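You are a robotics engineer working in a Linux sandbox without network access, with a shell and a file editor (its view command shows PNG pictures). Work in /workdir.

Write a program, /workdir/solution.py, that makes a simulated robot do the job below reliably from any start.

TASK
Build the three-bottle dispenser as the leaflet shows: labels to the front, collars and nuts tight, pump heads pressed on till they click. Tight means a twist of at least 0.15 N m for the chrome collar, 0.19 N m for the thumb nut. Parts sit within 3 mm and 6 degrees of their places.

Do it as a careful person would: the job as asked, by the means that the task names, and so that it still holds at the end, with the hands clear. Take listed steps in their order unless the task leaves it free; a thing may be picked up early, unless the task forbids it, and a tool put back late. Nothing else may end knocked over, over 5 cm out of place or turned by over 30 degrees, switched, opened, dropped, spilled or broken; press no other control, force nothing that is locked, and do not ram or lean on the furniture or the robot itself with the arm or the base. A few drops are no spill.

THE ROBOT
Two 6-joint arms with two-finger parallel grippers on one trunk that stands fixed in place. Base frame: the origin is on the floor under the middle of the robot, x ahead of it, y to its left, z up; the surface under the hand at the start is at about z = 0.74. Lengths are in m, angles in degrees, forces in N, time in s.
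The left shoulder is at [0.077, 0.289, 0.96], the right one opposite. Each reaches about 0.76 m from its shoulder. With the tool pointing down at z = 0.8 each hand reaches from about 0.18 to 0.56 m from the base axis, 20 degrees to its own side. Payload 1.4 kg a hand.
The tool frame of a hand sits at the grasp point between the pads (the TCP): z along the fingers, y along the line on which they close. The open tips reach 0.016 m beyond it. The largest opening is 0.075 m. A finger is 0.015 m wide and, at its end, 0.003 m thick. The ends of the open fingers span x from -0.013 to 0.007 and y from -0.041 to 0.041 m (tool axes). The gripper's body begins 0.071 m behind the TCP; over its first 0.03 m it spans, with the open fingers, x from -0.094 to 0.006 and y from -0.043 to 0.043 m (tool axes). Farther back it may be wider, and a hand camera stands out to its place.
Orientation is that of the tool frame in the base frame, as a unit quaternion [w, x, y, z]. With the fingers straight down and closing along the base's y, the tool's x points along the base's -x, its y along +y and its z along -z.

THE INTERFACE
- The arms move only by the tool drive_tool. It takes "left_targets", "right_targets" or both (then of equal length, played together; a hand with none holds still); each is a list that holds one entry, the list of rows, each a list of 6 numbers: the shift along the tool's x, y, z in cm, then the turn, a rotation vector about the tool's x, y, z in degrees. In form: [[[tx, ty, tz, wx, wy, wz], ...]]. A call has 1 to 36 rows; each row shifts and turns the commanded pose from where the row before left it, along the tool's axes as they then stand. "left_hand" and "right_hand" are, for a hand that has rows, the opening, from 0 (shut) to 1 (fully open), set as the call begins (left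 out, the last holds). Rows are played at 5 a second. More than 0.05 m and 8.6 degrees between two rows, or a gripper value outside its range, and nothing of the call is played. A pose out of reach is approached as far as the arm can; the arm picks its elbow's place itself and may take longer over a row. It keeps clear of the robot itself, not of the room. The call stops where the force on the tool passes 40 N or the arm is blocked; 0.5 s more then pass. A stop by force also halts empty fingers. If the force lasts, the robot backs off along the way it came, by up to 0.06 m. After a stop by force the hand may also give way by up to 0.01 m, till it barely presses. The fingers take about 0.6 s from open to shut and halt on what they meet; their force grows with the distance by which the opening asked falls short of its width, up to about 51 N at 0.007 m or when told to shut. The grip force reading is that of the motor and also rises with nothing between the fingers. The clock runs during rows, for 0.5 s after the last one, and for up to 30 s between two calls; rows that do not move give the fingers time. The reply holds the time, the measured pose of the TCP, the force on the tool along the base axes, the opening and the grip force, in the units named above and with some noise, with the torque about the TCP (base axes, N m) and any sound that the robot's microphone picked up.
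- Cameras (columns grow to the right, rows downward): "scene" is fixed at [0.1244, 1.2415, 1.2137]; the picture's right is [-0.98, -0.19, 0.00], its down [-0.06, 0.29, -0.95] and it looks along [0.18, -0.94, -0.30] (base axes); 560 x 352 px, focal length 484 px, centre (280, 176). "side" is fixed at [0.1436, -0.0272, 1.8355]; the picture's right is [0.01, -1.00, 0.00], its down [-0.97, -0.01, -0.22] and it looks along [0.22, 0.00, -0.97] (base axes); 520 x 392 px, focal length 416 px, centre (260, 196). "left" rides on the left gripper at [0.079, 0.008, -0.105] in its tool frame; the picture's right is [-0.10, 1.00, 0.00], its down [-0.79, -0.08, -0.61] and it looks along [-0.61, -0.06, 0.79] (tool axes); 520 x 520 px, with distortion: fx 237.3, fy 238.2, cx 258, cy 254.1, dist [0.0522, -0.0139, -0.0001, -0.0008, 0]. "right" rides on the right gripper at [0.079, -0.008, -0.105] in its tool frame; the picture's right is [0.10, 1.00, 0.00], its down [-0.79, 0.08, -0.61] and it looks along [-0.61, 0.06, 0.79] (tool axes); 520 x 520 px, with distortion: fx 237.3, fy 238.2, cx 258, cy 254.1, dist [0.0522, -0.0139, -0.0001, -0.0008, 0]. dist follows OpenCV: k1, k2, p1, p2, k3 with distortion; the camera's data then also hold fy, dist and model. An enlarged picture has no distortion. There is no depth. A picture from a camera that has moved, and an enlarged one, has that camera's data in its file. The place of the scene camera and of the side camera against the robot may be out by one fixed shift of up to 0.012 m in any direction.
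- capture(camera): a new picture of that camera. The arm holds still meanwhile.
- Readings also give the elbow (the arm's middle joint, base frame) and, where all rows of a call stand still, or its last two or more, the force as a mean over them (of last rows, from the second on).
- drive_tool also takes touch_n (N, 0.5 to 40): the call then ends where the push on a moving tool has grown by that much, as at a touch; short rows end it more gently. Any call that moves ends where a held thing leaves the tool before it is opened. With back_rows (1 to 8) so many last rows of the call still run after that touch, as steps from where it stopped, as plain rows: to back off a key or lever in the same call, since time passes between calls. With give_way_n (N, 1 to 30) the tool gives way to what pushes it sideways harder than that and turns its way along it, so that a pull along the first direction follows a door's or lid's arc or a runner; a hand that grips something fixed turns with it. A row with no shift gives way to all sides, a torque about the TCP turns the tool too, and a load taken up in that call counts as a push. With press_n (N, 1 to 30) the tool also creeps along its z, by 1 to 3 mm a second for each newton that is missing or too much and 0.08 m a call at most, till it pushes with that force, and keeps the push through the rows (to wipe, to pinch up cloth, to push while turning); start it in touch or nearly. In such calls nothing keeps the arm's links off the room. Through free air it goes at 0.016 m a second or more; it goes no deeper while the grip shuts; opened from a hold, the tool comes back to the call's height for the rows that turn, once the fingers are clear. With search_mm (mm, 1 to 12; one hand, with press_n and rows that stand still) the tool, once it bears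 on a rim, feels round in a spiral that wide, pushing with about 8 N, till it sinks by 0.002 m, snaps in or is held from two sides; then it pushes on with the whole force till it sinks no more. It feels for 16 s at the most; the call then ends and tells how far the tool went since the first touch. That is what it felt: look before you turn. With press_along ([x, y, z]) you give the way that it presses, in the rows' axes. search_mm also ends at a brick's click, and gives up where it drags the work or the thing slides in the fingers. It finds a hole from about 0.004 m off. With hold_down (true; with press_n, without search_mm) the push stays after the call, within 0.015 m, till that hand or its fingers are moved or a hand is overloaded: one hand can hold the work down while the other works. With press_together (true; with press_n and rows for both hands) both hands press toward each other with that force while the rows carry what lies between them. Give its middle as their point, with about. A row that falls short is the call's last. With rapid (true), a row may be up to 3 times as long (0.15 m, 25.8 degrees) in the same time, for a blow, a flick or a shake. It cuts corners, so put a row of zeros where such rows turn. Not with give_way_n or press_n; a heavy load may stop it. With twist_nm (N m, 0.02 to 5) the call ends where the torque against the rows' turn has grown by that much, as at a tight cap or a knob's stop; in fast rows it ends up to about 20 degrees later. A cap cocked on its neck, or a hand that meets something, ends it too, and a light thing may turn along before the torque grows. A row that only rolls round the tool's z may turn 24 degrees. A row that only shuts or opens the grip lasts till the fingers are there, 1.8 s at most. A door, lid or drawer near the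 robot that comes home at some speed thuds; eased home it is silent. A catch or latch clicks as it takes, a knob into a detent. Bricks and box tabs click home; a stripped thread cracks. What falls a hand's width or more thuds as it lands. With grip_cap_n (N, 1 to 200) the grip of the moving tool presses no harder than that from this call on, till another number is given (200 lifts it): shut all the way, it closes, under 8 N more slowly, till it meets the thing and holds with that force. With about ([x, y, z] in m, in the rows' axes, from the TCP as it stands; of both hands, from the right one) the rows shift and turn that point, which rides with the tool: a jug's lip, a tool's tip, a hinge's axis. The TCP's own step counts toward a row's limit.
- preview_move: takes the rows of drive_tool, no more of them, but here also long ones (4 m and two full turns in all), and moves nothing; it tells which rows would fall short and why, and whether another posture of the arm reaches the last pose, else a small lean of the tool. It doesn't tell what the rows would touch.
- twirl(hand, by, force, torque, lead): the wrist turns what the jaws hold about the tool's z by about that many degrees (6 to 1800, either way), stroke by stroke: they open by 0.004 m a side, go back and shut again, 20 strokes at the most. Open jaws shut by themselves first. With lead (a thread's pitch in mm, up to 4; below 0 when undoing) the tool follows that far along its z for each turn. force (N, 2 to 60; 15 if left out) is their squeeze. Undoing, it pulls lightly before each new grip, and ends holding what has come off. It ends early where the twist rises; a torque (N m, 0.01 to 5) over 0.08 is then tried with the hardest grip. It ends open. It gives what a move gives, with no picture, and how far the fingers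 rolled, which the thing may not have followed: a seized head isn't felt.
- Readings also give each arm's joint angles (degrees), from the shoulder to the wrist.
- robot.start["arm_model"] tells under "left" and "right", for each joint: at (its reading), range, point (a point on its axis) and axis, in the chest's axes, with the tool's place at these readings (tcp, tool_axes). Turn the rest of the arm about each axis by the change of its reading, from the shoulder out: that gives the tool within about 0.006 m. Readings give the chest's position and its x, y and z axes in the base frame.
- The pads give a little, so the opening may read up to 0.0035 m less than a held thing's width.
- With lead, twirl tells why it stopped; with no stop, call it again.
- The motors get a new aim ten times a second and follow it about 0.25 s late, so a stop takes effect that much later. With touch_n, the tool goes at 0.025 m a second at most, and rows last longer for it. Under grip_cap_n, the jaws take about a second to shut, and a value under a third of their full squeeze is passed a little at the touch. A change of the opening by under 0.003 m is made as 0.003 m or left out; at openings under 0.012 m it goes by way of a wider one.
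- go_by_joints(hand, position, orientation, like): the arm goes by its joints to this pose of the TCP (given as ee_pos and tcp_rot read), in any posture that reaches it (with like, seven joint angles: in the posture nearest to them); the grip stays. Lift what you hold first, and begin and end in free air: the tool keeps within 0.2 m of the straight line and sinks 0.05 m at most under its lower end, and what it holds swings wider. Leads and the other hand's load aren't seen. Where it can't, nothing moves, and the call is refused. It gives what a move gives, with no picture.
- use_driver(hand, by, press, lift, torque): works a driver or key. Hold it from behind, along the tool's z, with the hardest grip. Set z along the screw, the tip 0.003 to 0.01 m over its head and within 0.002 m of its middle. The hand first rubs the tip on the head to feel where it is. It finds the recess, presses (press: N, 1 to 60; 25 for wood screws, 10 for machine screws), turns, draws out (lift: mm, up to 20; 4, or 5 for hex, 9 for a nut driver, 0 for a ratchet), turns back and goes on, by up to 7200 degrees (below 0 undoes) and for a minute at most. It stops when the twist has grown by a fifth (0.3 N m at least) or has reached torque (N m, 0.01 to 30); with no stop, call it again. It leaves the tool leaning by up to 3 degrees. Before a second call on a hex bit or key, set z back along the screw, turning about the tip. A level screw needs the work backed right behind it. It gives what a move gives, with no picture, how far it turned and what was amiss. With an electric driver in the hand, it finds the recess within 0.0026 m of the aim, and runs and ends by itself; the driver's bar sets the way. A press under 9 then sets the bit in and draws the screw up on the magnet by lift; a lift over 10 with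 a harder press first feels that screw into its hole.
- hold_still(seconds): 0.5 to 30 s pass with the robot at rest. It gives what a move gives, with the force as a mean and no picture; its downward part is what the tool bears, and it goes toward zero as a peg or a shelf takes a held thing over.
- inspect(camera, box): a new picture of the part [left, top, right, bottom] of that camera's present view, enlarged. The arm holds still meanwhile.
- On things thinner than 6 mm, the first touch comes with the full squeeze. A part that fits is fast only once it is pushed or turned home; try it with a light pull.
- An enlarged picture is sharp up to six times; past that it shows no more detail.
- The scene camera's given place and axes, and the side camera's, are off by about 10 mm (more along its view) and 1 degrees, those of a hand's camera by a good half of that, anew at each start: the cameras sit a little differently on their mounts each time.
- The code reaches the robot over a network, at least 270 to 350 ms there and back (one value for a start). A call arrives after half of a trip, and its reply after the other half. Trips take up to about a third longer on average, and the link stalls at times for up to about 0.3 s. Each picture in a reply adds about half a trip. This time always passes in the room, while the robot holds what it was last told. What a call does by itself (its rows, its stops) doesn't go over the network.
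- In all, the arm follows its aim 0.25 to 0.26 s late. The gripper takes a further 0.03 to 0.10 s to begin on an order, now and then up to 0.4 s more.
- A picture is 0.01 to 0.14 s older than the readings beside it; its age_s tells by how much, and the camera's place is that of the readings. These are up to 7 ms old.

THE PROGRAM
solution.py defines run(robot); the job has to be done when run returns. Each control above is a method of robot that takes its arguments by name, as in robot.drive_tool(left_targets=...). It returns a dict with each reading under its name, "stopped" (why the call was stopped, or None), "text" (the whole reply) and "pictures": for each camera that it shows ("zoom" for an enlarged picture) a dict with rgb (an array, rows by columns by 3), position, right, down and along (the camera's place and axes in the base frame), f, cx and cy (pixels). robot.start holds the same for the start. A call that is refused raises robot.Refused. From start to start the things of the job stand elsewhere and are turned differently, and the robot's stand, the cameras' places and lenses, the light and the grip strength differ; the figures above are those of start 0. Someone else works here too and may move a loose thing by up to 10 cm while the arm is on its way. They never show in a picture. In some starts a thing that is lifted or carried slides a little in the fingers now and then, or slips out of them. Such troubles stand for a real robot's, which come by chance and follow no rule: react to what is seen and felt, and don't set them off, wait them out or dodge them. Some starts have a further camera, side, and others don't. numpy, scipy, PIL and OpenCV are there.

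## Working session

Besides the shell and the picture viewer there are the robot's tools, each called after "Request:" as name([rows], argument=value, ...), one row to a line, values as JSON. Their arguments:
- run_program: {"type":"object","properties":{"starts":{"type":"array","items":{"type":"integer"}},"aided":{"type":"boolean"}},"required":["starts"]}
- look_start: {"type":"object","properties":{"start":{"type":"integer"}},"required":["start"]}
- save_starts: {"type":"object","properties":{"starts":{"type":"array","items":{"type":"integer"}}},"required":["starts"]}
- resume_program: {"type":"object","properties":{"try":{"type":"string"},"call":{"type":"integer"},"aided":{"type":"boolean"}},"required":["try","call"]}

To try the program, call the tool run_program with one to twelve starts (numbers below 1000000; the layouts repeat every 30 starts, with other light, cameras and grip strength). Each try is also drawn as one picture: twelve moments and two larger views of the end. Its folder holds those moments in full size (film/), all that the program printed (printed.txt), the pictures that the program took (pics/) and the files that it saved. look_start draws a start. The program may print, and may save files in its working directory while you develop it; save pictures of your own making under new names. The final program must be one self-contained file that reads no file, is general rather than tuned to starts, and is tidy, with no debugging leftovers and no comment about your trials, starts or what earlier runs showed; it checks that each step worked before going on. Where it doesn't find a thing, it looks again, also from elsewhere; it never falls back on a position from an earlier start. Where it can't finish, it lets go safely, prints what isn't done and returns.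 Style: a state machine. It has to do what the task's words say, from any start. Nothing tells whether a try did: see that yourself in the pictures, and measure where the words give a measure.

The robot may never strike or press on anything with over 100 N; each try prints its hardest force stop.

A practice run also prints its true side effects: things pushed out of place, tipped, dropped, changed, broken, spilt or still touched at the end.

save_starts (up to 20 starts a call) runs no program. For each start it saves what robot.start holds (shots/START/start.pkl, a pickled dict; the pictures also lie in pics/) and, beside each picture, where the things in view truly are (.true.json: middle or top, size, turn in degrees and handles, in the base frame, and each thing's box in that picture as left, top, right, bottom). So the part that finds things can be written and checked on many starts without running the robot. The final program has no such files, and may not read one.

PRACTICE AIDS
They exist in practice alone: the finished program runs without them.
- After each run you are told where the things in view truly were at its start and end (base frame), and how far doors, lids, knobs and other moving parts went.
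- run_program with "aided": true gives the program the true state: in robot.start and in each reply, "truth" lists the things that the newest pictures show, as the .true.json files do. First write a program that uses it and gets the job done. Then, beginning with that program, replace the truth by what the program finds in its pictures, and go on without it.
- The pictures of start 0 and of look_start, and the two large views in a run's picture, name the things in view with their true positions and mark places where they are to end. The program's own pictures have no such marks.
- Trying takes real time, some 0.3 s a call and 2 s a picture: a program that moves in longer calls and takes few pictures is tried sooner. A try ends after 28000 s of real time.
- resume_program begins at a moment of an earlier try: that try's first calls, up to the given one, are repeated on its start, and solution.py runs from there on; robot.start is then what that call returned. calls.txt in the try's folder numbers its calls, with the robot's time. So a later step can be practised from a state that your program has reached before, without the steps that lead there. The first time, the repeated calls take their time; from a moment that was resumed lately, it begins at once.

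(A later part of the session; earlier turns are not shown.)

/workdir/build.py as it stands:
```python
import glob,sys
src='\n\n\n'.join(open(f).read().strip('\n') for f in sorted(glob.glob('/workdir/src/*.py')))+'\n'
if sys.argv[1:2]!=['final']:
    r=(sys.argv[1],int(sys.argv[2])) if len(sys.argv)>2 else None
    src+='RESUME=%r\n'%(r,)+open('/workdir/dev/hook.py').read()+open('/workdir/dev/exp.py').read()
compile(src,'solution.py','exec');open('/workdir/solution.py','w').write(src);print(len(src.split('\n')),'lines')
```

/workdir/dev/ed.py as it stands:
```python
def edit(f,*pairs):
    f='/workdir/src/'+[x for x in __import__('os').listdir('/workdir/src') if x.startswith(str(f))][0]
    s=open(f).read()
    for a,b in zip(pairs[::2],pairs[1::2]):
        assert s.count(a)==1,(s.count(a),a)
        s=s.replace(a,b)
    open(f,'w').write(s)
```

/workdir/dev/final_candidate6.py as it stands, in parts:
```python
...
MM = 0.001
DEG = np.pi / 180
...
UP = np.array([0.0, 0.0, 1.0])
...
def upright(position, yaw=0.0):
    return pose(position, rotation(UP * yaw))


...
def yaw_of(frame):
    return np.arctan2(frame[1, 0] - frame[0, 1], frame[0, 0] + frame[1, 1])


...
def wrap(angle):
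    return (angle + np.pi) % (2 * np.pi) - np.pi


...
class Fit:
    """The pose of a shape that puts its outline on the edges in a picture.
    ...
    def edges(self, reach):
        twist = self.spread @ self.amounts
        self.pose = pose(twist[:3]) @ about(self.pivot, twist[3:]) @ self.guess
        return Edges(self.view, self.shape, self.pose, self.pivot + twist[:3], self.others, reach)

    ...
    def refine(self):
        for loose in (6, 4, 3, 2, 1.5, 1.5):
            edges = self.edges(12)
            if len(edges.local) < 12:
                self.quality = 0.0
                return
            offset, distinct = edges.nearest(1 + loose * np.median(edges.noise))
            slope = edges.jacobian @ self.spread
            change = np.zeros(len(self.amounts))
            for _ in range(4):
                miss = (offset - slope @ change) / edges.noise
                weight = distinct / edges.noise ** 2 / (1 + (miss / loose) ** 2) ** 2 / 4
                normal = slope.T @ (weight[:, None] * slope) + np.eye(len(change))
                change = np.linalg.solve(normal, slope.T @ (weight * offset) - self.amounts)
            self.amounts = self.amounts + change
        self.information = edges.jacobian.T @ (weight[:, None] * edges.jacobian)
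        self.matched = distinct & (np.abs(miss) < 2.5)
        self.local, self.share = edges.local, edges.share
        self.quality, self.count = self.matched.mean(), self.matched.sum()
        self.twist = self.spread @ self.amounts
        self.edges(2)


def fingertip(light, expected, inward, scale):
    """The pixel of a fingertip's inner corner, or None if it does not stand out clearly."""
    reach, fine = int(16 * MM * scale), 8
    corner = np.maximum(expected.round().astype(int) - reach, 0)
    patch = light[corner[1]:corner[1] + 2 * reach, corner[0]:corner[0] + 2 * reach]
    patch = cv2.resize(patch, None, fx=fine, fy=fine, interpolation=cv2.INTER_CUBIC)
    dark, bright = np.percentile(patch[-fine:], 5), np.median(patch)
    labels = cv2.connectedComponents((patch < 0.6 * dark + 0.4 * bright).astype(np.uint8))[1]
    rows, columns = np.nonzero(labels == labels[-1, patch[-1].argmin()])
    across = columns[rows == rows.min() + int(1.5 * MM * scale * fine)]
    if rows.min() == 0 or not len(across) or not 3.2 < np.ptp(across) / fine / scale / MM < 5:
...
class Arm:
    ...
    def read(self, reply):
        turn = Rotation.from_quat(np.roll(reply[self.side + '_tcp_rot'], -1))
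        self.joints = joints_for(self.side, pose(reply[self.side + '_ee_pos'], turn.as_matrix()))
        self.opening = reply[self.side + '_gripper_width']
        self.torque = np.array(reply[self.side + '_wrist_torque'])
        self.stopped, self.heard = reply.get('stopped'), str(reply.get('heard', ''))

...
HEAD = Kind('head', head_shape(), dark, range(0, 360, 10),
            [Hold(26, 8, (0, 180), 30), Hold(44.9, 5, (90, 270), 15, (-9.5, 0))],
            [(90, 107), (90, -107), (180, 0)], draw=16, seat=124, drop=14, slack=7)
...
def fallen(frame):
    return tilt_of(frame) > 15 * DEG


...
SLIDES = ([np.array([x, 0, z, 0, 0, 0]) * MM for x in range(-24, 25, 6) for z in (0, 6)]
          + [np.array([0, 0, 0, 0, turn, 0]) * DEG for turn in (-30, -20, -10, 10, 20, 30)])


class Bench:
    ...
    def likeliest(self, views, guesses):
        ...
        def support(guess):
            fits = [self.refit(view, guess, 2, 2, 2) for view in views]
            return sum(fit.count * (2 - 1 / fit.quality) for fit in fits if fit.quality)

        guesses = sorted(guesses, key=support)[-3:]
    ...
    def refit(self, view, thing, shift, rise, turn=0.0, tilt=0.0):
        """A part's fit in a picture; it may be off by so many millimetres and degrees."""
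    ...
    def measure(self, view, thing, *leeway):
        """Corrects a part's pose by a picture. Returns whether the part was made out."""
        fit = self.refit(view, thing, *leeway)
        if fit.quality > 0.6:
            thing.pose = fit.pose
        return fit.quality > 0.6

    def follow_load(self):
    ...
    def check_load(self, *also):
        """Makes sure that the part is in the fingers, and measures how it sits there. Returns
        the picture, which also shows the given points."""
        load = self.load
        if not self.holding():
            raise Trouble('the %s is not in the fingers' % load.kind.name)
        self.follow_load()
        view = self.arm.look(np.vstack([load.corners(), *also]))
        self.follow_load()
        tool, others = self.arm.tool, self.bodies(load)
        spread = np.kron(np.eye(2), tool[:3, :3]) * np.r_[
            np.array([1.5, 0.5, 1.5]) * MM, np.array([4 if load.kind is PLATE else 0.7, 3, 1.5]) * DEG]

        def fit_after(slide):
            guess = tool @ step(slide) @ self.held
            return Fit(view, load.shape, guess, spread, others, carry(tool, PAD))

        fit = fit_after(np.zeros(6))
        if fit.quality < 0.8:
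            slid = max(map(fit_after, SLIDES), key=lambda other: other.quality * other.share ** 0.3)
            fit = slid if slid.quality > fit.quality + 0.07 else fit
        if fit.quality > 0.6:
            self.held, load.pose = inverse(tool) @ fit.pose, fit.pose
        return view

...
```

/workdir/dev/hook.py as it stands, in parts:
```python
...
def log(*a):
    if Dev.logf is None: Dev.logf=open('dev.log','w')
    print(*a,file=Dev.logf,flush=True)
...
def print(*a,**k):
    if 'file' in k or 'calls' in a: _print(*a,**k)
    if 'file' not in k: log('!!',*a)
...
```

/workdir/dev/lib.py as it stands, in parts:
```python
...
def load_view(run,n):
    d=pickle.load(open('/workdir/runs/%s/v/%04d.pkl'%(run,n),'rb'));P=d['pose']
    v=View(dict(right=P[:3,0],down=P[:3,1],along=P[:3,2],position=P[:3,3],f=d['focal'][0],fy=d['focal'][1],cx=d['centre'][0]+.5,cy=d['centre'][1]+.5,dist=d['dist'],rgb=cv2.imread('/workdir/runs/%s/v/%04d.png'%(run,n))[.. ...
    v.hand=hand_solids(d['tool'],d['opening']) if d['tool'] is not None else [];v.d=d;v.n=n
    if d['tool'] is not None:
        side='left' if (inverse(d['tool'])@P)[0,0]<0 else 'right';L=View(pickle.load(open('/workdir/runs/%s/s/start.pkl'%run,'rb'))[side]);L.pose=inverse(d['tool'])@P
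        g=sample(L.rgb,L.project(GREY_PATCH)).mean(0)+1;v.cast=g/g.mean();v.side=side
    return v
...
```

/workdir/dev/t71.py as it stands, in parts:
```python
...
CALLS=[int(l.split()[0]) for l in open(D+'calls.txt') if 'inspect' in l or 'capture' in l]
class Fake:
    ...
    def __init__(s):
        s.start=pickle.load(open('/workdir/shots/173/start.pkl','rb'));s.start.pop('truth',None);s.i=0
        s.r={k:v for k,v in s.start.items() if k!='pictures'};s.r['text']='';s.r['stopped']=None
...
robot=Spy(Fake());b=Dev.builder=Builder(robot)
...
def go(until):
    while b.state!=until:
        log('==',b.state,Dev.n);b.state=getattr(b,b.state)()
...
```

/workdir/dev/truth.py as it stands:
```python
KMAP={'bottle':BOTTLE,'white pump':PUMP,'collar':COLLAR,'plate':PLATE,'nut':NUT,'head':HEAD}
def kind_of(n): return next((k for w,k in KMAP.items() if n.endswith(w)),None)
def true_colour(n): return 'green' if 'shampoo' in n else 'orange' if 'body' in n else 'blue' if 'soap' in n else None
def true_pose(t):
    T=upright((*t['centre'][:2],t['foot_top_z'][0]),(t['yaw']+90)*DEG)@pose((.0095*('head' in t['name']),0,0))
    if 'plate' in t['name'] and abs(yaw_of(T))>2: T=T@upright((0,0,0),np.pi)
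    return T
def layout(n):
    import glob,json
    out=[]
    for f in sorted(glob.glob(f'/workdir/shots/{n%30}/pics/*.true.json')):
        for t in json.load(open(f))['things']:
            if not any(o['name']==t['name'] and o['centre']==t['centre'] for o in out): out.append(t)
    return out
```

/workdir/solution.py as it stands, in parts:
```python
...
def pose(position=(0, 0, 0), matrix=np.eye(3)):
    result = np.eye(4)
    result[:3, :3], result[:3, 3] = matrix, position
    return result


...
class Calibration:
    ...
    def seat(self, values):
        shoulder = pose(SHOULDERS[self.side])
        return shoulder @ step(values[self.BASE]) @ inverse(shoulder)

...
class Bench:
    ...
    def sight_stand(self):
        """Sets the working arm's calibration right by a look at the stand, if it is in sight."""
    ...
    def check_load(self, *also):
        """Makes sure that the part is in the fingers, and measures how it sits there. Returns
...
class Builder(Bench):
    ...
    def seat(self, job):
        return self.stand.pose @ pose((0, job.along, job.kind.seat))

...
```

```bash
cd /workdir && cp -r src dev/src_candidate6 && nproc && ls -ld --time-style=full-iso runs/046* runs/047* runs/051* | awk '{print $7,$9}' && for d in runs/047* runs/051*; do echo $d $(stat -c %y $d/solution.py | cut -c12-19) $(stat -c %y $d/film.png | cut -c12-19); done; ls -d runs/*/v | tail -n 30 | tr '\n' ' '; grep -n "class View" -A32 src/30_vision.py; grep -n "def look" -A25 src/50_arm.py; grep -n "def upright" -A4 src/10_geometry.py; cat dev/ed.py; grep -n "def load\|def getview\|pkl" dev/lib.py | head; grep -ln "fits'\]" dev/*.py
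python3 mont.py /tmp/m190.png 6 0.55 $(ls runs/051_start190/pics/*zoom.png | sort -t/ -k4 -n | tail -n 42 | head -n 30)
```

```text
2
07:03:34.188461877 runs/046_start110
07:05:53.164466956 runs/046_start111
07:13:53.488484512 runs/046_start115
06:53:43.836440300 runs/046_start124
08:09:27.116606353 runs/047_start151
08:41:35.892676848 runs/047_start156
08:22:44.408635494 runs/047_start159
08:02:45.012591657 runs/047_start162
08:14:10.856616724 runs/047_start165
08:02:52.948591947 runs/047_start168
11:23:26.873031777 runs/047_start173
08:01:08.144588116 runs/047_start178
12:57:48.517238705 runs/051_start190
13:06:47.437258403 runs/051_start197
12:55:36.725233889 runs/051_start203
12:55:13.025233022 runs/051_start206
runs/047_start151 07:16:07 00:00:00
runs/047_start156 07:15:56 00:00:00
runs/047_start159 07:16:06 00:00:00
runs/047_start162 07:16:06 00:00:00
runs/047_start165 07:15:56 00:00:00
runs/047_start168 07:15:56 00:00:00
runs/047_start173 07:16:05 00:00:00
runs/047_start178 07:15:55 00:00:00
runs/051_start190 12:09:32 00:00:00
runs/051_start197 12:09:33 00:00:00
runs/051_start203 12:09:32 00:00:00
runs/051_start206 12:09:32 00:00:00
runs/033_start64/v runs/033_start65/v runs/033_start68/v runs/033_start71/v runs/033_start72/v runs/033_start75/v runs/034_start72/v runs/035_start72/v runs/036_start72/v runs/037_start62/v runs/037_start67/v runs/037_start72/v runs/037_start76/v runs/038_start71/v runs/038_start72/v runs/038_start97/v runs/038_start98/v runs/039_start101/v runs/039_start107/v runs/039_start91/v runs/039_start93/v runs/042_start20/v runs/042_start21/v runs/042_start25/v runs/042_start55/v runs/043_start25/v runs/044_start55/v runs/045_start20/v runs/049_start173/v runs/050_start173/v 21:class View:
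22-    """A picture with its lens. Its pose is the camera's as read, until the arm corrects it."""
23-
24-    def __init__(self, picture):
25-        axes = np.array([picture['right'], picture['down'], picture['along']]).T
26-        self.pose = pose(picture['position'], Rotation.from_matrix(axes).as_matrix())
27-        self.focal = np.array([picture['f'], picture.get('fy', picture['f'])])
28-        self.centre = np.array([picture['cx'], picture['cy']]) - 0.5
29-        self.dist = np.array(picture.get('dist', np.zeros(5)), float)
30-        self.rgb = np.ascontiguousarray(picture['rgb'])
31-        self.size = np.array(self.rgb.shape[1::-1])
32-        self.light = cv2.GaussianBlur((self.rgb.astype(np.float32) / 255) ** 2, (0, 0), 0.7)
33-        self.hand = []                  # the solids of the hand that carries the camera
34-        self.cast = np.ones(3)          # how grey comes out
35-
36-    def project(self, points):
37-        local = carry(inverse(self.pose), points)
38-        depth = np.maximum(local[..., 2], 1e-3)
39-        x, y = local[..., 0] / depth, local[..., 1] / depth
40-        square = np.minimum(x * x + y * y, 3)
41-        k1, k2, p1, p2 = self.dist[:4]
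42-        gain = 1 + k1 * square + k2 * square ** 2
43-        return np.stack([x * gain + 2 * p1 * x * y + p2 * (square + 2 * x * x),
44-                         y * gain + 2 * p2 * x * y + p1 * (square + 2 * y * y)],
45-                        -1) * self.focal + self.centre
46-
47-    def sees(self, points, others=()):
48-        """Which points lie in the picture, clear of the hand and of the other things."""
49-        pixels = self.project(points)
50-        inside = ((pixels > 4) & (pixels < self.size - 5)).all(1)
51-        return inside & ~hidden(self.pose[:3, 3], points, [*self.hand, *others])
52-
53-    def scale(self, point):
125:    def look(self, points=None, window=None):
126-        """A picture from the hand's camera: all of it, or enlarged on the points or the window."""
127-        if points is None and window is None:
128-            view = View(self.robot.capture(camera=self.side)['pictures'][self.side])
129-        else:
130-            reply = self.robot.inspect(camera=self.side, box=window or self.window(points))
131-            view = View(reply['pictures']['zoom'])
132-        self.joints = joints_for(self.side, view.pose @ inverse(self.calibration.mount))
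133-        view.pose, view.cast = self.calibration.camera(self.joints), self.lens.cast
134-        view.hand = hand_solids(self.tool, self.opening)
135-        return view
136-
137-
66:def upright(position, yaw=0.0):
67-    return pose(position, rotation(UP * yaw))
68-
69-
70-def lifted(frame, height):
def edit(f,*pairs):
    f='/workdir/src/'+[x for x in __import__('os').listdir('/workdir/src') if x.startswith(str(f))][0]
    s=open(f).read()
    for a,b in zip(pairs[::2],pairs[1::2]):
        assert s.count(a)==1,(s.count(a),a)
        s=s.replace(a,b)
    open(f,'w').write(s)
18:def load_view(run,n):
19:    d=pickle.load(open('/workdir/runs/%s/v/%04d.pkl'%(run,n),'rb'));P=d['pose']
23:        side='left' if (inverse(d['tool'])@P)[0,0]<0 else 'right';L=View(pickle.load(open('/workdir/runs/%s/s/start.pkl'%run,'rb'))[side]);L.pose=inverse(d['tool'])@P
dev/t10.py
dev/t11.py
dev/t24.py
dev/t25.py
dev/t26.py
dev/t27.py
dev/t28.py
dev/t29.py
dev/t41.py
dev/t43.py
dev/t47.py
dev/t51.py
dev/t52.py
dev/t56.py
dev/t57.py
dev/t7.py
dev/t9.py
```

View /tmp/m190.png

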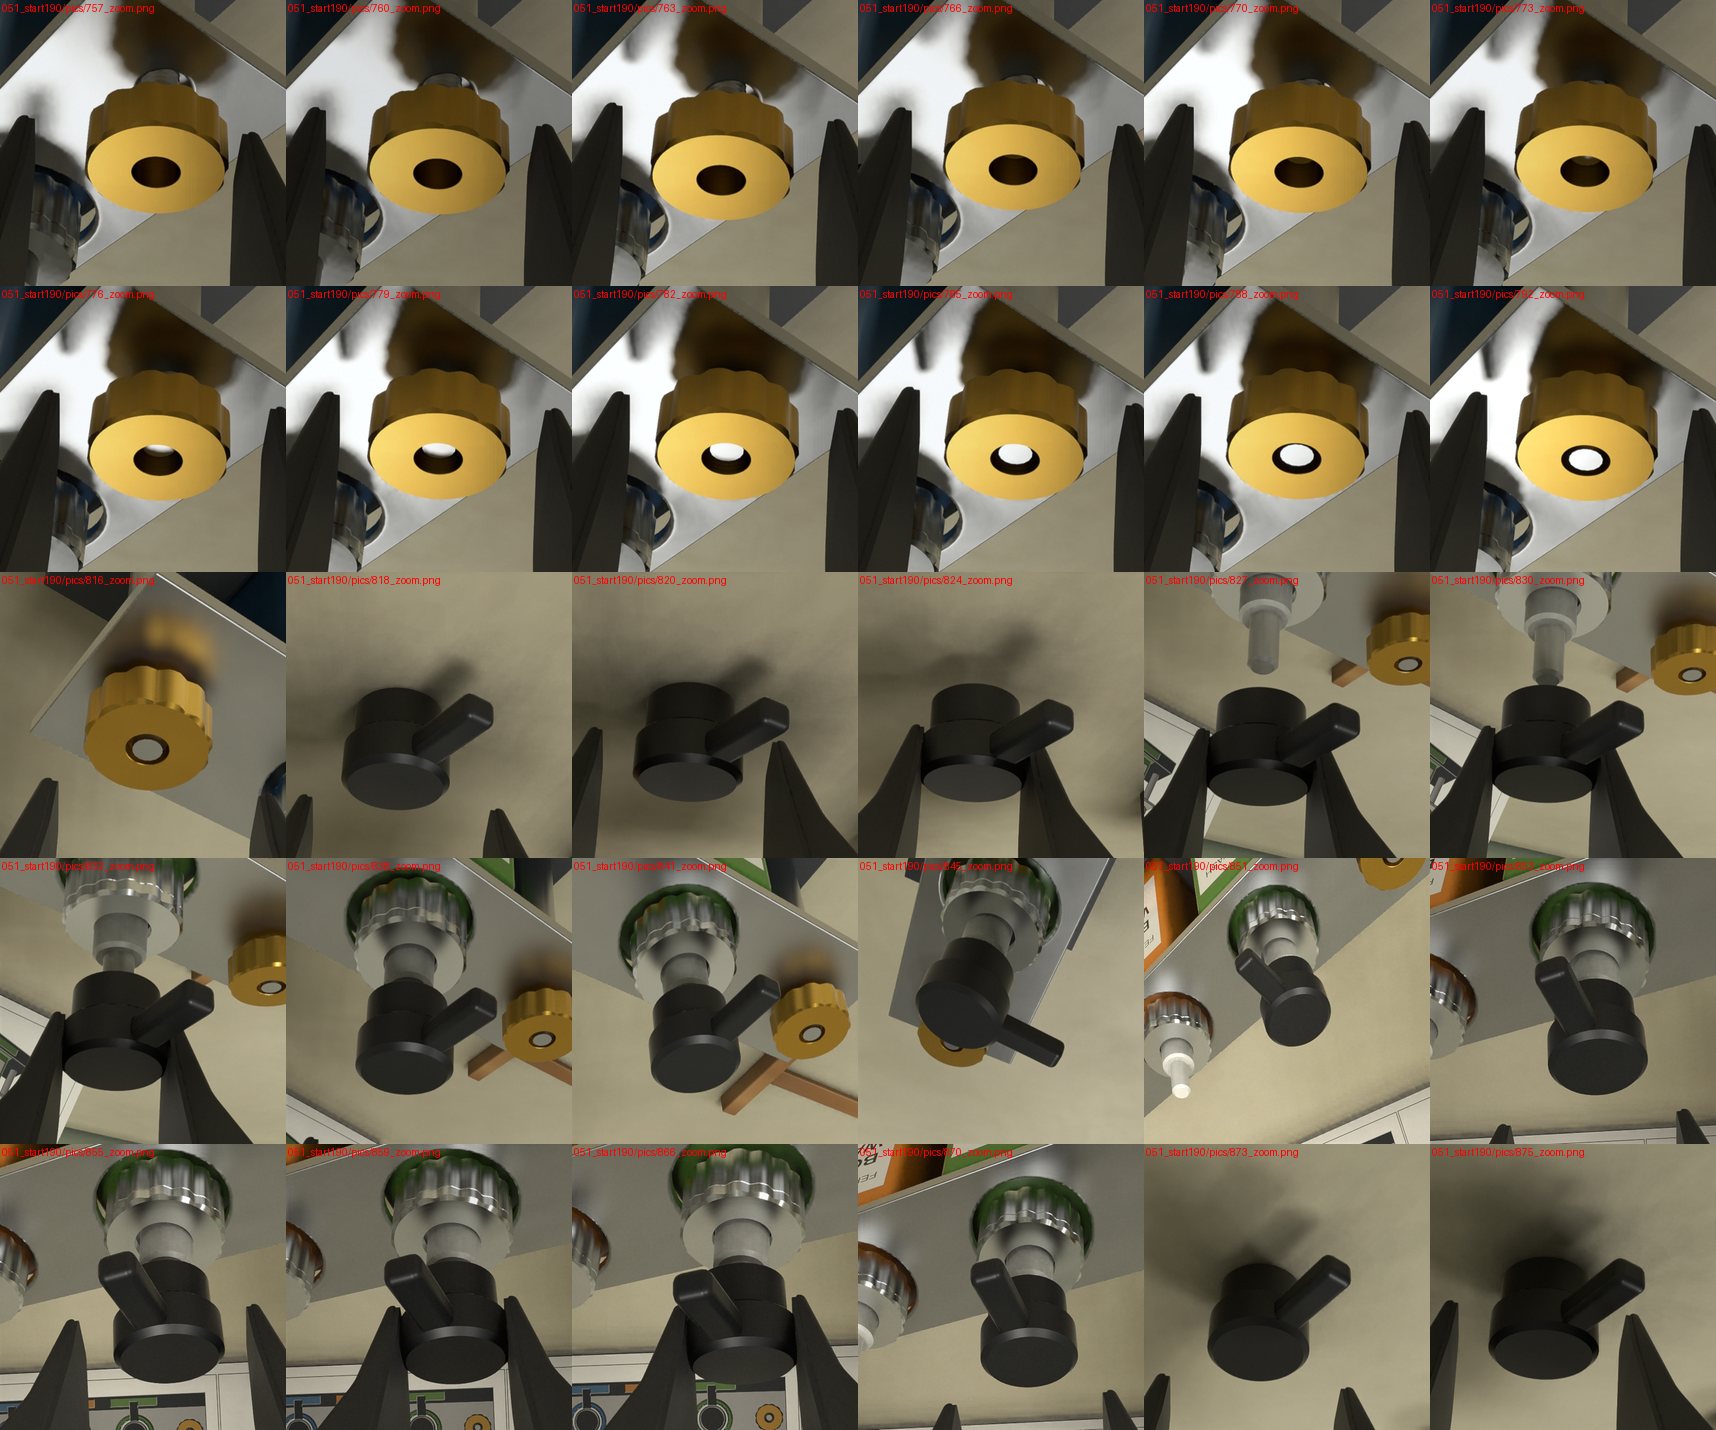

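```bash
cd /workdir && sed -n 1,40p dev/lib.py && python3 - <<'E'
exec(open('dev/ed.py').read())
edit(30,'''        self.twist = self.spread @ self.amounts
        self.edges(2)
''','''        self.twist = self.spread @ self.amounts
        self.edges(2)

    def support(self):
        """The points of the outline that found their edge, less those that did not."""
        return self.count * (2 - 1 / self.quality) if self.quality else 0.0

    def best_turn(self, turns):
        """This fit, or a clearly better one from the guess turned by one of these angles."""
        fits = [Fit(self.view, self.shape, self.guess @ upright(0 * UP, turn * DEG), self.spread,
                    self.others, self.pivot) for turn in turns]
        best = max(fits, key=Fit.support)
        return best if best.support() > self.support() + 0.04 * best.count else self
''')
edit(75,'''            fits = [self.refit(view, guess, 2, 2, 2) for view in views]
            return sum(fit.count * (2 - 1 / fit.quality) for fit in fits if fit.quality)
''','''            return sum(self.refit(view, guess, 2, 2, 2).support() for view in views)
''','''        fit = self.refit(view, thing, *leeway)
        if fit.quality > 0.6:
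''','''        fit = self.refit(view, thing, *leeway)
        if thing.kind is HEAD and not fallen(thing.pose):
            fit = fit.best_turn(SPOUT_TURNS)
        if fit.quality > 0.6:
''','''            fit = slid if slid.quality > fit.quality + 0.07 else fit
''','''            fit = slid if slid.quality > fit.quality + 0.07 else fit
        if load.kind is HEAD:
            fit = fit.best_turn(SPOUT_TURNS)
''','''(-30, -20, -10, 10, 20, 30)])
''','''(-30, -20, -10, 10, 20, 30)])
SPOUT_TURNS = range(-28, 29, 4)     # a head fits fairly well even with its thin spout out of line
''')
E
cat > dev/t73.py <<'E'
import sys,time
exec(open('/workdir/dev/lib.py').read())
rng=np.random.default_rng(1);rows=[];t0=time.time()
for run in sys.argv[1:]:
    for f in sorted(glob.glob('/workdir/runs/%s/v/*.pkl'%run))[-60:]:
        d=pickle.load(open(f,'rb'))
        F=[x for x in d['fits'] if x['shape']=='head']
        if not F or d['state'] not in('lift','insert','verify','grip','align') or rng.random()<.6 or F[-1]['quality']<.6: continue
        if time.time()-t0>75: break
        n=int(f[-8:-4]);v=load_view(run,n);v=v[0] if isinstance(v,tuple) else v;x=F[-1]
        oth=[(T,(globals()[s] if s.isupper() else globals()[s.upper()].shape).solids) for T,s in x['others'] if s]
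        out=[]
        for off in (0,rng.choice([-1,1])*rng.uniform(4,20)):
            a=Fit(v,HEAD.shape,x['guess']@upright(0*UP,off*DEG),x['spread'],oth,x['pivot']);b=a.best_turn(SPOUT_TURNS)
            out+=[off,*[wrap(yaw_of(g.pose)-yaw_of(x['pose']))/DEG for g in(a,b)],a.support(),b.support(),np.linalg.norm((b.pose-x['pose'])[:3,3])/MM]
        print(run[-8:],n,'%-7s q%.2f'%(d['state'],x['quality']),('| off %5.1f old %5.1f new %5.1f sup %3d %3d d%.1f '*2)%tuple(out),flush=True)
E
export OMP_NUM_THREADS=1; (python3 dev/t73.py 039_start101 039_start107 039_start91 042_start20 > /tmp/a.txt 2>&1 & python3 dev/t73.py 039_start93 038_start97 038_start98 042_start21 > /tmp/b.txt 2>&1; wait); cat /tmp/a.txt /tmp/b.txt
```

```text
import glob,pickle,sys,json
for _f in sorted(glob.glob('/workdir/src/*.py')): exec(compile(open(_f).read(),_f,'exec'))
np.set_printoptions(precision=2,suppress=True,linewidth=170)
def overlay(v,fits=(),sc=1,pts=None):
    im=cv2.resize(v.rgb,None,fx=sc,fy=sc,interpolation=cv2.INTER_CUBIC)
    def dot(u,c):
        if abs(u).max()<5000: cv2.circle(im,tuple(np.round(((u+.5)*sc-.5)*16).astype(int)),16,c,-1,cv2.LINE_AA,4)
    for f in fits:
        if f.quality>0:
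            for u,m in zip(v.project(carry(f.pose,f.local)),f.matched): dot(u,(0,255,255) if m else (255,0,0))
    if pts is not None:
        for u in v.project(pts): dot(u,(255,0,255))
    return im
def save(f,ims,cols):
    h=max(i.shape[0] for i in ims);w=max(i.shape[1] for i in ims);M=np.zeros((h*((len(ims)+cols-1)//cols),w*cols,3),np.uint8)
    for k,i in enumerate(ims): M[k//cols*h:k//cols*h+i.shape[0],k%cols*w:k%cols*w+i.shape[1]]=i
    cv2.imwrite(f,M[...,::-1])
def load_view(run,n):
    d=pickle.load(open('/workdir/runs/%s/v/%04d.pkl'%(run,n),'rb'));P=d['pose']
    v=View(dict(right=P[:3,0],down=P[:3,1],along=P[:3,2],position=P[:3,3],f=d['focal'][0],fy=d['focal'][1],cx=d['centre'][0]+.5,cy=d['centre'][1]+.5,dist=d['dist'],rgb=cv2.imread('/workdir/runs/%s/v/%04d.png'%(run,n))[...,::-1]))
    v.hand=hand_solids(d['tool'],d['opening']) if d['tool'] is not None else [];v.d=d;v.n=n
    if d['tool'] is not None:
        side='left' if (inverse(d['tool'])@P)[0,0]<0 else 'right';L=View(pickle.load(open('/workdir/runs/%s/s/start.pkl'%run,'rb'))[side]);L.pose=inverse(d['tool'])@P
        g=sample(L.rgb,L.project(GREY_PATCH)).mean(0)+1;v.cast=g/g.mean();v.side=side
    return v
exec(open('/workdir/dev/truth.py').read())
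start101 794 lift    q0.94 | off   0.0 old  -0.0 new  -0.0 sup 126 126 d0.0 | off -19.2 old -18.0 new  -0.3 sup  73 129 d0.2 
start101 802 insert  q0.94 | off   0.0 old  -0.0 new  -0.0 sup 126 126 d0.0 | off -10.5 old -10.8 new   0.1 sup  76 129 d0.1 
start101 817 lift    q0.99 | off   0.0 old   0.0 new   0.0 sup 142 142 d0.0 | off   9.3 old  10.2 new  -0.8 sup  85 142 d0.4 
start101 820 align   q0.97 | off   0.0 old   0.0 new   0.0 sup 138 138 d0.0 | off   8.9 old   9.2 new   0.1 sup  87 138 d0.0 
start101 842 align   q0.94 | off   0.0 old   0.0 new   0.0 sup 128 128 d0.0 | off -11.8 old -12.7 new  -0.2 sup  90 128 d0.1 
start101 845 align   q0.94 | off   0.0 old  -0.0 new  -0.0 sup 128 128 d0.0 | off -19.4 old -20.1 new  -0.2 sup  77 128 d0.1 
start101 848 align   q0.92 | off   0.0 old  -0.0 new  -0.0 sup 122 122 d0.0 | off  -8.4 old  -8.2 new  -0.0 sup  78 122 d0.0 
start101 854 insert  q0.93 | off   0.0 old   0.0 new   0.0 sup 126 126 d0.0 | off  12.3 old  13.0 new  -0.2 sup  67 126 d0.1 
start107 742 grip    q1.00 | off   0.0 old  -0.0 new  -0.0 sup 173 173 d0.0 | off -13.8 old -16.3 new  -0.1 sup 107 173 d0.0 
start107 745 lift    q0.96 | off   0.0 old   0.0 new   0.0 sup 130 130 d0.0 | off   4.6 old   0.4 new   0.4 sup 130 130 d0.3 
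start107 759 verify  q0.93 | off   0.0 old   0.0 new   0.0 sup 156 156 d0.0 | off  13.5 old  13.9 new  -0.0 sup  97 156 d0.0 
start107 767 lift    q0.96 | off   0.0 old  -0.0 new  -0.0 sup 123 123 d0.0 | off  12.2 old  12.4 new   0.0 sup  62 123 d0.0 
start107 773 align   q0.97 | off   0.0 old   0.0 new   0.0 sup 126 126 d0.0 | off -17.1 old -16.6 new  -0.1 sup  85 127 d0.1 
start107 776 align   q0.97 | off   0.0 old  -0.0 new  -0.0 sup 126 126 d0.0 | off -16.6 old -15.9 new  -0.1 sup  92 127 d0.0 
start107 784 verify  q0.97 | off   0.0 old   0.0 new   0.0 sup 182 182 d0.0 | off  -5.3 old  -0.1 new  -0.1 sup 182 182 d0.1 
start107 788 grip    q0.88 | off   0.0 old   0.0 new   0.0 sup 135 135 d0.0 | off -17.8 old -17.5 new   0.0 sup  77 137 d0.0 
start107 791 lift    q0.83 | off   0.0 old  -0.0 new  -0.0 sup  86  86 d0.0 | off  -8.4 old  -0.4 new  -0.4 sup  90  90 d0.4 
start107 797 align   q0.84 | off   0.0 old  -0.0 new  -0.0 sup  92  92 d0.0 | off -15.5 old -14.9 new  -0.1 sup  37  92 d0.1 
start107 800 align   q0.82 | off   0.0 old   0.0 new  -0.1 sup  87  93 d0.2 | off   7.4 old   7.6 new  -0.1 sup  56  93 d0.2 
start107 803 align   q0.83 | off   0.0 old   0.0 new   0.0 sup  90  90 d0.0 | off -16.9 old -16.7 new  -0.1 sup  37  93 d0.3 
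start107 806 insert  q0.80 | off   0.0 old  -0.0 new  -0.1 sup  82  86 d0.1 | off  11.7 old  11.8 new  -0.1 sup  59  86 d0.1 
start107 812 verify  q0.96 | off   0.0 old   0.0 new   0.0 sup 169 169 d0.0 | off -10.8 old -15.2 new  -0.1 sup 103 171 d0.0 
_start91 879 align   q0.95 | off   0.0 old   0.0 new   0.0 sup 129 129 d0.0 | off -17.2 old -16.6 new  -0.1 sup 100 132 d0.1 
_start91 882 align   q0.96 | off   0.0 old   0.0 new   0.0 sup 131 131 d0.0 | off  14.6 old  14.9 new   0.3 sup 104 133 d0.1 
_start91 888 align   q0.96 | off   0.0 old   0.0 new   0.0 sup 131 131 d0.0 | off  17.3 old  17.9 new  -0.3 sup  93 131 d0.1 
_start91 896 verify  q0.96 | off   0.0 old   0.0 new   0.0 sup 162 162 d0.0 | off  -6.6 old  -8.2 new   0.1 sup 136 166 d0.0 
_start91 908 align   q0.95 | off   0.0 old   0.0 new   0.0 sup 127 127 d0.0 | off  10.3 old  10.7 new  -0.3 sup  75 128 d0.1 
_start91 927 align   q0.96 | off   0.0 old  -0.0 new  -0.0 sup 135 135 d0.0 | off -10.1 old -10.0 new   0.2 sup  75 134 d0.1 
_start93 719 lift    q0.94 | off   0.0 old   0.0 new   0.0 sup 126 126 d0.0 | off -19.2 old -18.8 new   0.1 sup  85 124 d0.0 
_start93 728 align   q0.94 | off   0.0 old  -0.0 new  -0.0 sup 126 126 d0.0 | off -10.5 old -11.6 new  -0.2 sup  87 128 d0.1 
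_start93 740 grip    q0.86 | off   0.0 old   0.0 new   0.0 sup 130 130 d0.0 | off   9.3 old   9.0 new  -0.1 sup  87 130 d0.0 
_start93 744 lift    q0.76 | off   0.0 old  -0.0 new  -0.0 sup  77  77 d0.0 | off   8.9 old  10.2 new   0.3 sup  37  81 d0.2 
_start93 766 align   q0.92 | off   0.0 old  -0.0 new  -0.0 sup 134 134 d0.0 | off -11.8 old -10.3 new  -0.1 sup  72 136 d0.1 
_start93 769 align   q0.92 | off   0.0 old  -0.0 new  -0.0 sup 134 134 d0.0 | off -19.4 old -19.5 new  -0.1 sup  86 134 d0.1 
_start93 772 align   q0.91 | off   0.0 old   0.0 new   0.0 sup 132 132 d0.0 | off  -8.4 old  -8.0 new  -0.1 sup  75 134 d0.1 
_start93 777 insert  q0.96 | off   0.0 old  -0.0 new  -0.0 sup 147 147 d0.0 | off  12.3 old  13.8 new   0.0 sup  80 147 d0.0 
_start97 759 grip    q0.96 | off   0.0 old  -0.0 new  -0.0 sup 158 158 d0.0 | off -13.8 old -14.8 new   0.0 sup  86 158 d0.0 
_start97 762 lift    q0.98 | off   0.0 old  -0.0 new  -0.0 sup 129 129 d0.0 | off   4.6 old   4.8 new   0.0 sup  92 127 d0.0 
_start97 776 verify  q0.97 | off   0.0 old  -0.0 new  -0.0 sup 182 182 d0.0 | off  13.5 old  14.5 new  -0.1 sup 113 182 d0.0 
_start97 784 lift    q0.96 | off   0.0 old   0.0 new   0.0 sup 128 128 d0.0 | off  12.2 old  12.8 new   0.0 sup  74 128 d0.0 
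_start97 790 align   q0.96 | off   0.0 old   0.0 new   0.0 sup 128 128 d0.0 | off -17.1 old -17.0 new  -0.1 sup  89 129 d0.1 
_start97 792 insert  q0.94 | off   0.0 old   0.0 new   0.0 sup 125 125 d0.0 | off -16.6 old -17.2 new   0.3 sup  79 126 d0.1 
_start97 802 grip    q0.98 | off   0.0 old   0.0 new   0.0 sup 172 172 d0.0 | off  -5.3 old  -0.1 new  -0.1 sup 172 172 d0.0 
_start97 805 lift    q0.94 | off   0.0 old  -0.0 new  -0.0 sup 128 128 d0.0 | off -17.8 old -17.4 new  -0.1 sup  63 128 d0.1 
_start97 808 align   q0.95 | off   0.0 old   0.0 new   0.0 sup 129 129 d0.0 | off  -8.4 old  -9.0 new  -0.0 sup  96 129 d0.0 
_start97 816 verify  q0.94 | off   0.0 old   0.0 new   0.0 sup 167 167 d0.0 | off -15.5 old -15.2 new   0.1 sup  96 169 d0.1 
_start98 828 grip    q0.95 | off   0.0 old  -0.0 new  -0.0 sup 157 157 d0.0 | off   7.4 old   0.3 new   0.3 sup 154 154 d0.0 
_start98 831 lift    q0.95 | off   0.0 old   0.0 new   0.0 sup 130 130 d0.0 | off -16.9 old -16.1 new   0.8 sup  84 131 d0.2 
_start98 834 align   q0.93 | off   0.0 old  -0.0 new  -0.0 sup 124 124 d0.0 | off  11.7 old  11.9 new  -0.0 sup  71 124 d0.0 
_start98 837 align   q0.92 | off   0.0 old   0.0 new   0.0 sup 119 119 d0.0 | off -10.8 old -11.4 new   0.2 sup  76 119 d0.1 
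_start98 850 grip    q0.97 | off   0.0 old  -0.0 new  -0.0 sup 164 164 d0.0 | off -17.2 old -17.8 new  -0.1 sup 111 164 d0.0 
_start98 853 lift    q0.96 | off   0.0 old   0.0 new   0.0 sup 132 132 d0.0 | off  14.6 old  14.9 new  -0.8 sup  75 133 d0.4 
_start98 859 align   q0.94 | off   0.0 old   0.0 new   0.0 sup 126 126 d0.0 | off  17.3 old  17.2 new  -0.4 sup  70 124 d0.2 
_start98 867 verify  q0.96 | off   0.0 old   0.0 new   0.0 sup 163 163 d0.0 | off  -6.6 old  -8.6 new  -0.1 sup 132 163 d0.0 
_start98 877 align   q0.92 | off   0.0 old  -0.0 new  -0.0 sup 122 122 d0.0 | off  10.3 old   9.8 new  -0.5 sup  71 124 d0.3 
```

```bash
cd /workdir; ls runs | cut -c1-3 | uniq -c | sort -n | tail -n 4; p=$(ls runs | cut -c1-3 | uniq -c | sort -n | tail -n 1 | awk '{print $2}'); for d in runs/${p}_*; do echo $d $(stat -c %y $d/solution.py | cut -c12-19) $(stat -c %y $d | cut -c12-19); done; grep -n "def nudge" -B42 -A14 src/50_arm.py
mkdir -p dev/st197; sed -e 's/st173/st197/; s/047_start173/051_start197/; s#shots/173#shots/197#' dev/t71.py | sed '/^heads=/,$d' > dev/t74.py; cat >> dev/t74.py <<'E'
heads=sorted([t for t in b.loose if t.kind is HEAD],key=lambda t:t.pose[1,3])
for job in b.jobs[:-1]:
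    t=heads.pop(0) if job.kind is HEAD else next(filter(job.takes,b.loose))
    b.loose.remove(t);b.built.append(t);job.thing=t;t.pose=b.seat(job)
robot.r.i=CALLS.index(1085);go('align')
log('reached align');b.sight_stand();b.check_load()
log('FINAL yaw',yaw_of(b.load.pose)/DEG,'stand',yaw_of(b.stand.pose)/DEG)
E
OMP_NUM_THREADS=1 timeout 150 python3 dev/t74.py 2>&1 | tail -n 8; grep -n -A200 "== approach" dev/st197/dev.log | cut -c1-150 | grep -v "q0.[0-7]"; python3 build.py final; awk 'length>104' solution.py
```

```text
      8 022
      8 032
      8 033
      8 047
runs/047_start151 07:16:07 08:09:27
runs/047_start156 07:15:56 08:41:35
runs/047_start159 07:16:06 08:22:44
runs/047_start162 07:16:06 08:02:45
runs/047_start165 07:15:56 08:14:10
runs/047_start168 07:15:56 08:02:52
runs/047_start173 07:16:05 11:23:26
runs/047_start178 07:15:55 08:01:08
57-        """Grows for a pose like those in which this hand had trouble."""
58-        turns = [np.linalg.norm(rotation_vector(inverse(tool) @ other))
59-                 for other in self.troubled if distance(tool, other) < 0.03]
60-        return sum(3 * np.exp(-(turn / (15 * DEG)) ** 2) for turn in turns)
61-
62-    def follow(self, path, opening=None, rest=2, **options):
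63-        """Plays a list of postures and rests for some rows. Returns whether it was stopped."""
64-        path, pace = [self.aim, *path], 2.9 if options.get('rapid') else 1
65-        tools = [forward(self.side, self.aim)]
66-        for joints in path[1:]:
67-            tools += line_between(tools[-1], forward(self.side, joints), pace * 0.048, pace * 8.5 * DEG)
68-        rows = [(twist_of(inverse(last) @ tool) / np.repeat([0.01, DEG], 3)).tolist()
69-                for last, tool in zip(tools, tools[1:])] + [[0.0] * 6] * rest
70-        if opening is not None:
71-            options[self.side + '_hand'] = float(min(opening / FULL_OPENING, 1))
72-        for first in range(0, len(rows), 36):
73-            options[self.side + '_targets'] = [rows[first:first + 36]]
74-            self.read(self.robot.drive_tool(**options))
75-            if self.stopped:
76-                break
77-        self.aim = self.joints if self.stopped or 'press_n' in options else path[-1]
78-        return bool(self.stopped)
79-
80-    def line(self, start, goal, stride):
81-        tools = line_between(start, goal, stride, 5 * DEG)
82-        return [within_limits(self.posture(tool)) for tool in tools]
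83-
84-    def move(self, goal, stride=0.012, **options):
85-        """Goes straight to a pose. Returns whether it was stopped."""
86-        return self.follow(self.line(self.calibration.tool(self.aim), goal, stride), **options)
87-
88-    def arrive(self, goal, rise=RISE, way=None, opening=None):
89-        """Comes down to a pose from above, always by the same run-up of the joints, so that their
90-        friction and play come out the same each time. way leads to the top of the descent."""
91-        top = lifted(goal, rise)
92-        if way is None:
93-            way = self.line(self.calibration.tool(self.aim), top, 0.015)
94-        path = way[:-1] + [way[-1] - RUN_UP / 2] + [way[-1] - RUN_UP] * 2 + [way[-1]]
95-        if self.follow(path + self.line(top, goal, 0.008), opening):
96-            raise Trouble('the %s hand did not arrive (%s)' % (self.side, self.stopped))
97-        self.aim = self.joints
98-
99:    def nudge(self, goal):
100-        """Corrects the pose by a small step, which adds to those before it until the joints give."""
101-        self.aim = self.joints
102-        self.move(goal, rest=3)
103-
104-    def press(self, force, seconds, path=(), **options):
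105-        """Pushes straight down, also along a path."""
106-        lower = forward(self.side, self.posture(lifted(self.tool, -0.03)))
107-        way = carry(inverse(forward(self.side, self.joints)), lower[:3, 3])
108-        self.follow(path, rest=int(5 * seconds), press_n=force,
109-                    press_along=(way / np.linalg.norm(way)).tolist(), **options)
110-
111-    def grip(self, opening, force=200):
112-        self.follow([], opening, rest=5 if opening == 0 else 2, grip_cap_n=force)
113-
  File "/workdir/src/80_job.py", line 294, in bring
    self.travel(self.aim(self.plan.drop + 0.006))
    ~~~~~~~~~~~^^^^^^^^^^^^^^^^^^^^^^^^^^^^^^^^^^
  File "/workdir/src/75_bench.py", line 55, in travel
    way = route(self.arm, lifted(goal, RISE), hand, load, self.things(self.load))
  File "/workdir/src/60_world.py", line 275, in route
    raise Trouble('no clear way for the %s hand' % arm.side)
Trouble: no clear way for the right hand
73:== approach 71
74- #72 0s l n15 [137.3  52.5 -87.3] open=1 F [-1.4  0.6 -0.1] T [0.02, -0.01, 0.02] w75.0 f0  {'arm_model': {'left': {'at': [17.53, 15.21, 0.0, 88.55
75- #73 0s r n36 [-359.8  140.   111.9] open=0.533 F [-0.8  0.5 -0.8] T [0.02, 0.01, 0.02] w40.0 f0  {'arm_model': {'left': {'at': [17.53, 15.21, 0.0,
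76- #74 0s r n4 [-4.4  0.6 11.3] open=0.533 F [-0.8  0.5 -0.8] T [0.02, 0.01, 0.02] w40.0 f0  {'arm_model': {'left': {'at': [17.53, 15.21, 0.0, 88.55,
77-  v1085 head q0.94 n170 sh1.00 d [-0.4 -0.2  1.1  0.   0.   0.2] at [ -90.  -135.9    0.2] tilt0.0 yaw2.0 
82-  v1085 head q0.94 n170 sh1.00 d [-0.4 -0.2  1.1  0.   0.  12.2] at [ -90.  -135.9    0.2] tilt0.0 yaw1.9 
83-  v1085 head q0.94 n170 sh1.00 d [-0.4 -0.2  1.1  0.   0.   8.2] at [ -90.  -135.9    0.2] tilt0.0 yaw1.9 
84-  v1085 head q0.94 n170 sh1.00 d [-0.4 -0.2  1.1  0.   0.   4.2] at [ -90.  -135.9    0.2] tilt0.0 yaw1.9 
85-  v1085 head q0.94 n170 sh1.00 d [-0.4 -0.2  1.1  0.   0.   0.2] at [ -90.  -135.9    0.2] tilt0.0 yaw2.0 
86-  v1085 head q0.94 n170 sh1.00 d [-0.4 -0.2  1.1  0.   0.  -3.8] at [ -90.  -135.9    0.2] tilt0.0 yaw2.0 
87-  v1085 head q0.94 n170 sh1.00 d [-0.4 -0.2  1.1  0.   0.  -7.8] at [ -90.  -135.9    0.2] tilt0.0 yaw2.0 
88-  v1085 head q0.94 n170 sh1.00 d [ -0.4  -0.2   1.1   0.    0.  -11.8] at [ -90.  -135.9    0.2] tilt0.0 yaw2.0 
90-  v1085 head q0.81 n135 sh0.93 d [-0.4 -0.2  1.1  0.   0.  -0.1] at [ -90.  -135.9    0.3] tilt0.0 yaw21.6 
91-  v1085 head q0.82 n134 sh0.92 d [-0.4 -0.2  1.1  0.   0.   1.6] at [ -90.  -135.9    0.3] tilt0.0 yaw27.4 
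92-  v1085 head q0.81 n133 sh0.92 d [-0.4 -0.2  1.1  0.   0.  -1.9] at [ -90.  -135.9    0.3] tilt0.0 yaw27.9 
93-== grip 1085
94- #1086 0s r n36 [221.5  39.5 128.5]  F [-0.8  0.5 -0.8] T [0.02, 0.01, 0.02] w40.0 f0  {'arm_model': {'left': {'at': [17.53, 15.21, 0.0, 88.55, 75.
95- #1087 0s r n25 [ -78.1 -140.3   82.7]  F [-0.8  0.5 -0.8] T [0.02, 0.01, 0.02] w40.0 f0  {'arm_model': {'left': {'at': [17.53, 15.21, 0.0, 88.55, 
96-  v1087 head q0.91 n169 sh1.00 d [-0.1 -0.2  0.5  0.   0.  -0.1] at [ -90.1 -136.1    0.7] tilt0.0 yaw1.9 
102-  v1087 head q0.91 n169 sh1.00 d [-0.1 -0.2  0.5  0.   0.   7.9] at [ -90.1 -136.1    0.8] tilt0.0 yaw1.9 
103-  v1087 head q0.91 n169 sh1.00 d [-0.1 -0.2  0.5  0.   0.   3.9] at [ -90.1 -136.1    0.8] tilt0.0 yaw1.9 
104-  v1087 head q0.91 n169 sh1.00 d [-0.1 -0.2  0.5  0.   0.  -0.1] at [ -90.1 -136.1    0.7] tilt0.0 yaw1.9 
105-  v1087 head q0.91 n169 sh1.00 d [-0.1 -0.2  0.5  0.   0.  -4. ] at [ -90.1 -136.1    0.7] tilt0.0 yaw1.9 
109-  v1087 head q0.80 n136 sh0.92 d [-0.1 -0.2  0.6  0.   0.  -1.2] at [ -90.1 -136.1    0.8] tilt0.0 yaw20.7 
110-  v1087 head q0.80 n132 sh0.90 d [-0.1 -0.2  0.6  0.   0.   1.4] at [ -90.1 -136.1    0.8] tilt0.0 yaw27.4 
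111-  v1087 head q0.82 n133 sh0.89 d [-0.1 -0.2  0.6  0.   0.  -0.3] at [ -90.1 -136.1    0.8] tilt0.0 yaw29.6 
112- #1088 0s r n5 [0. 0. 0.] grip=200 open=0 F [-0.8  0.5 -0.8] T [0.02, 0.01, 0.02] w25.5 f0  {'arm_model': {'left': {'at': [17.53, 15.21, 0.0, 88.5
113-== lift 1088
114- #1089 0s r n5 [  0.4   2.  -15.9]  F [-0.8  0.5 -0.8] T [0.02, 0.01, 0.02] w25.5 f0  {'arm_model': {'left': {'at': [17.53, 15.21, 0.0, 88.55, 75.
131-== bring 1090
2317 lines
```

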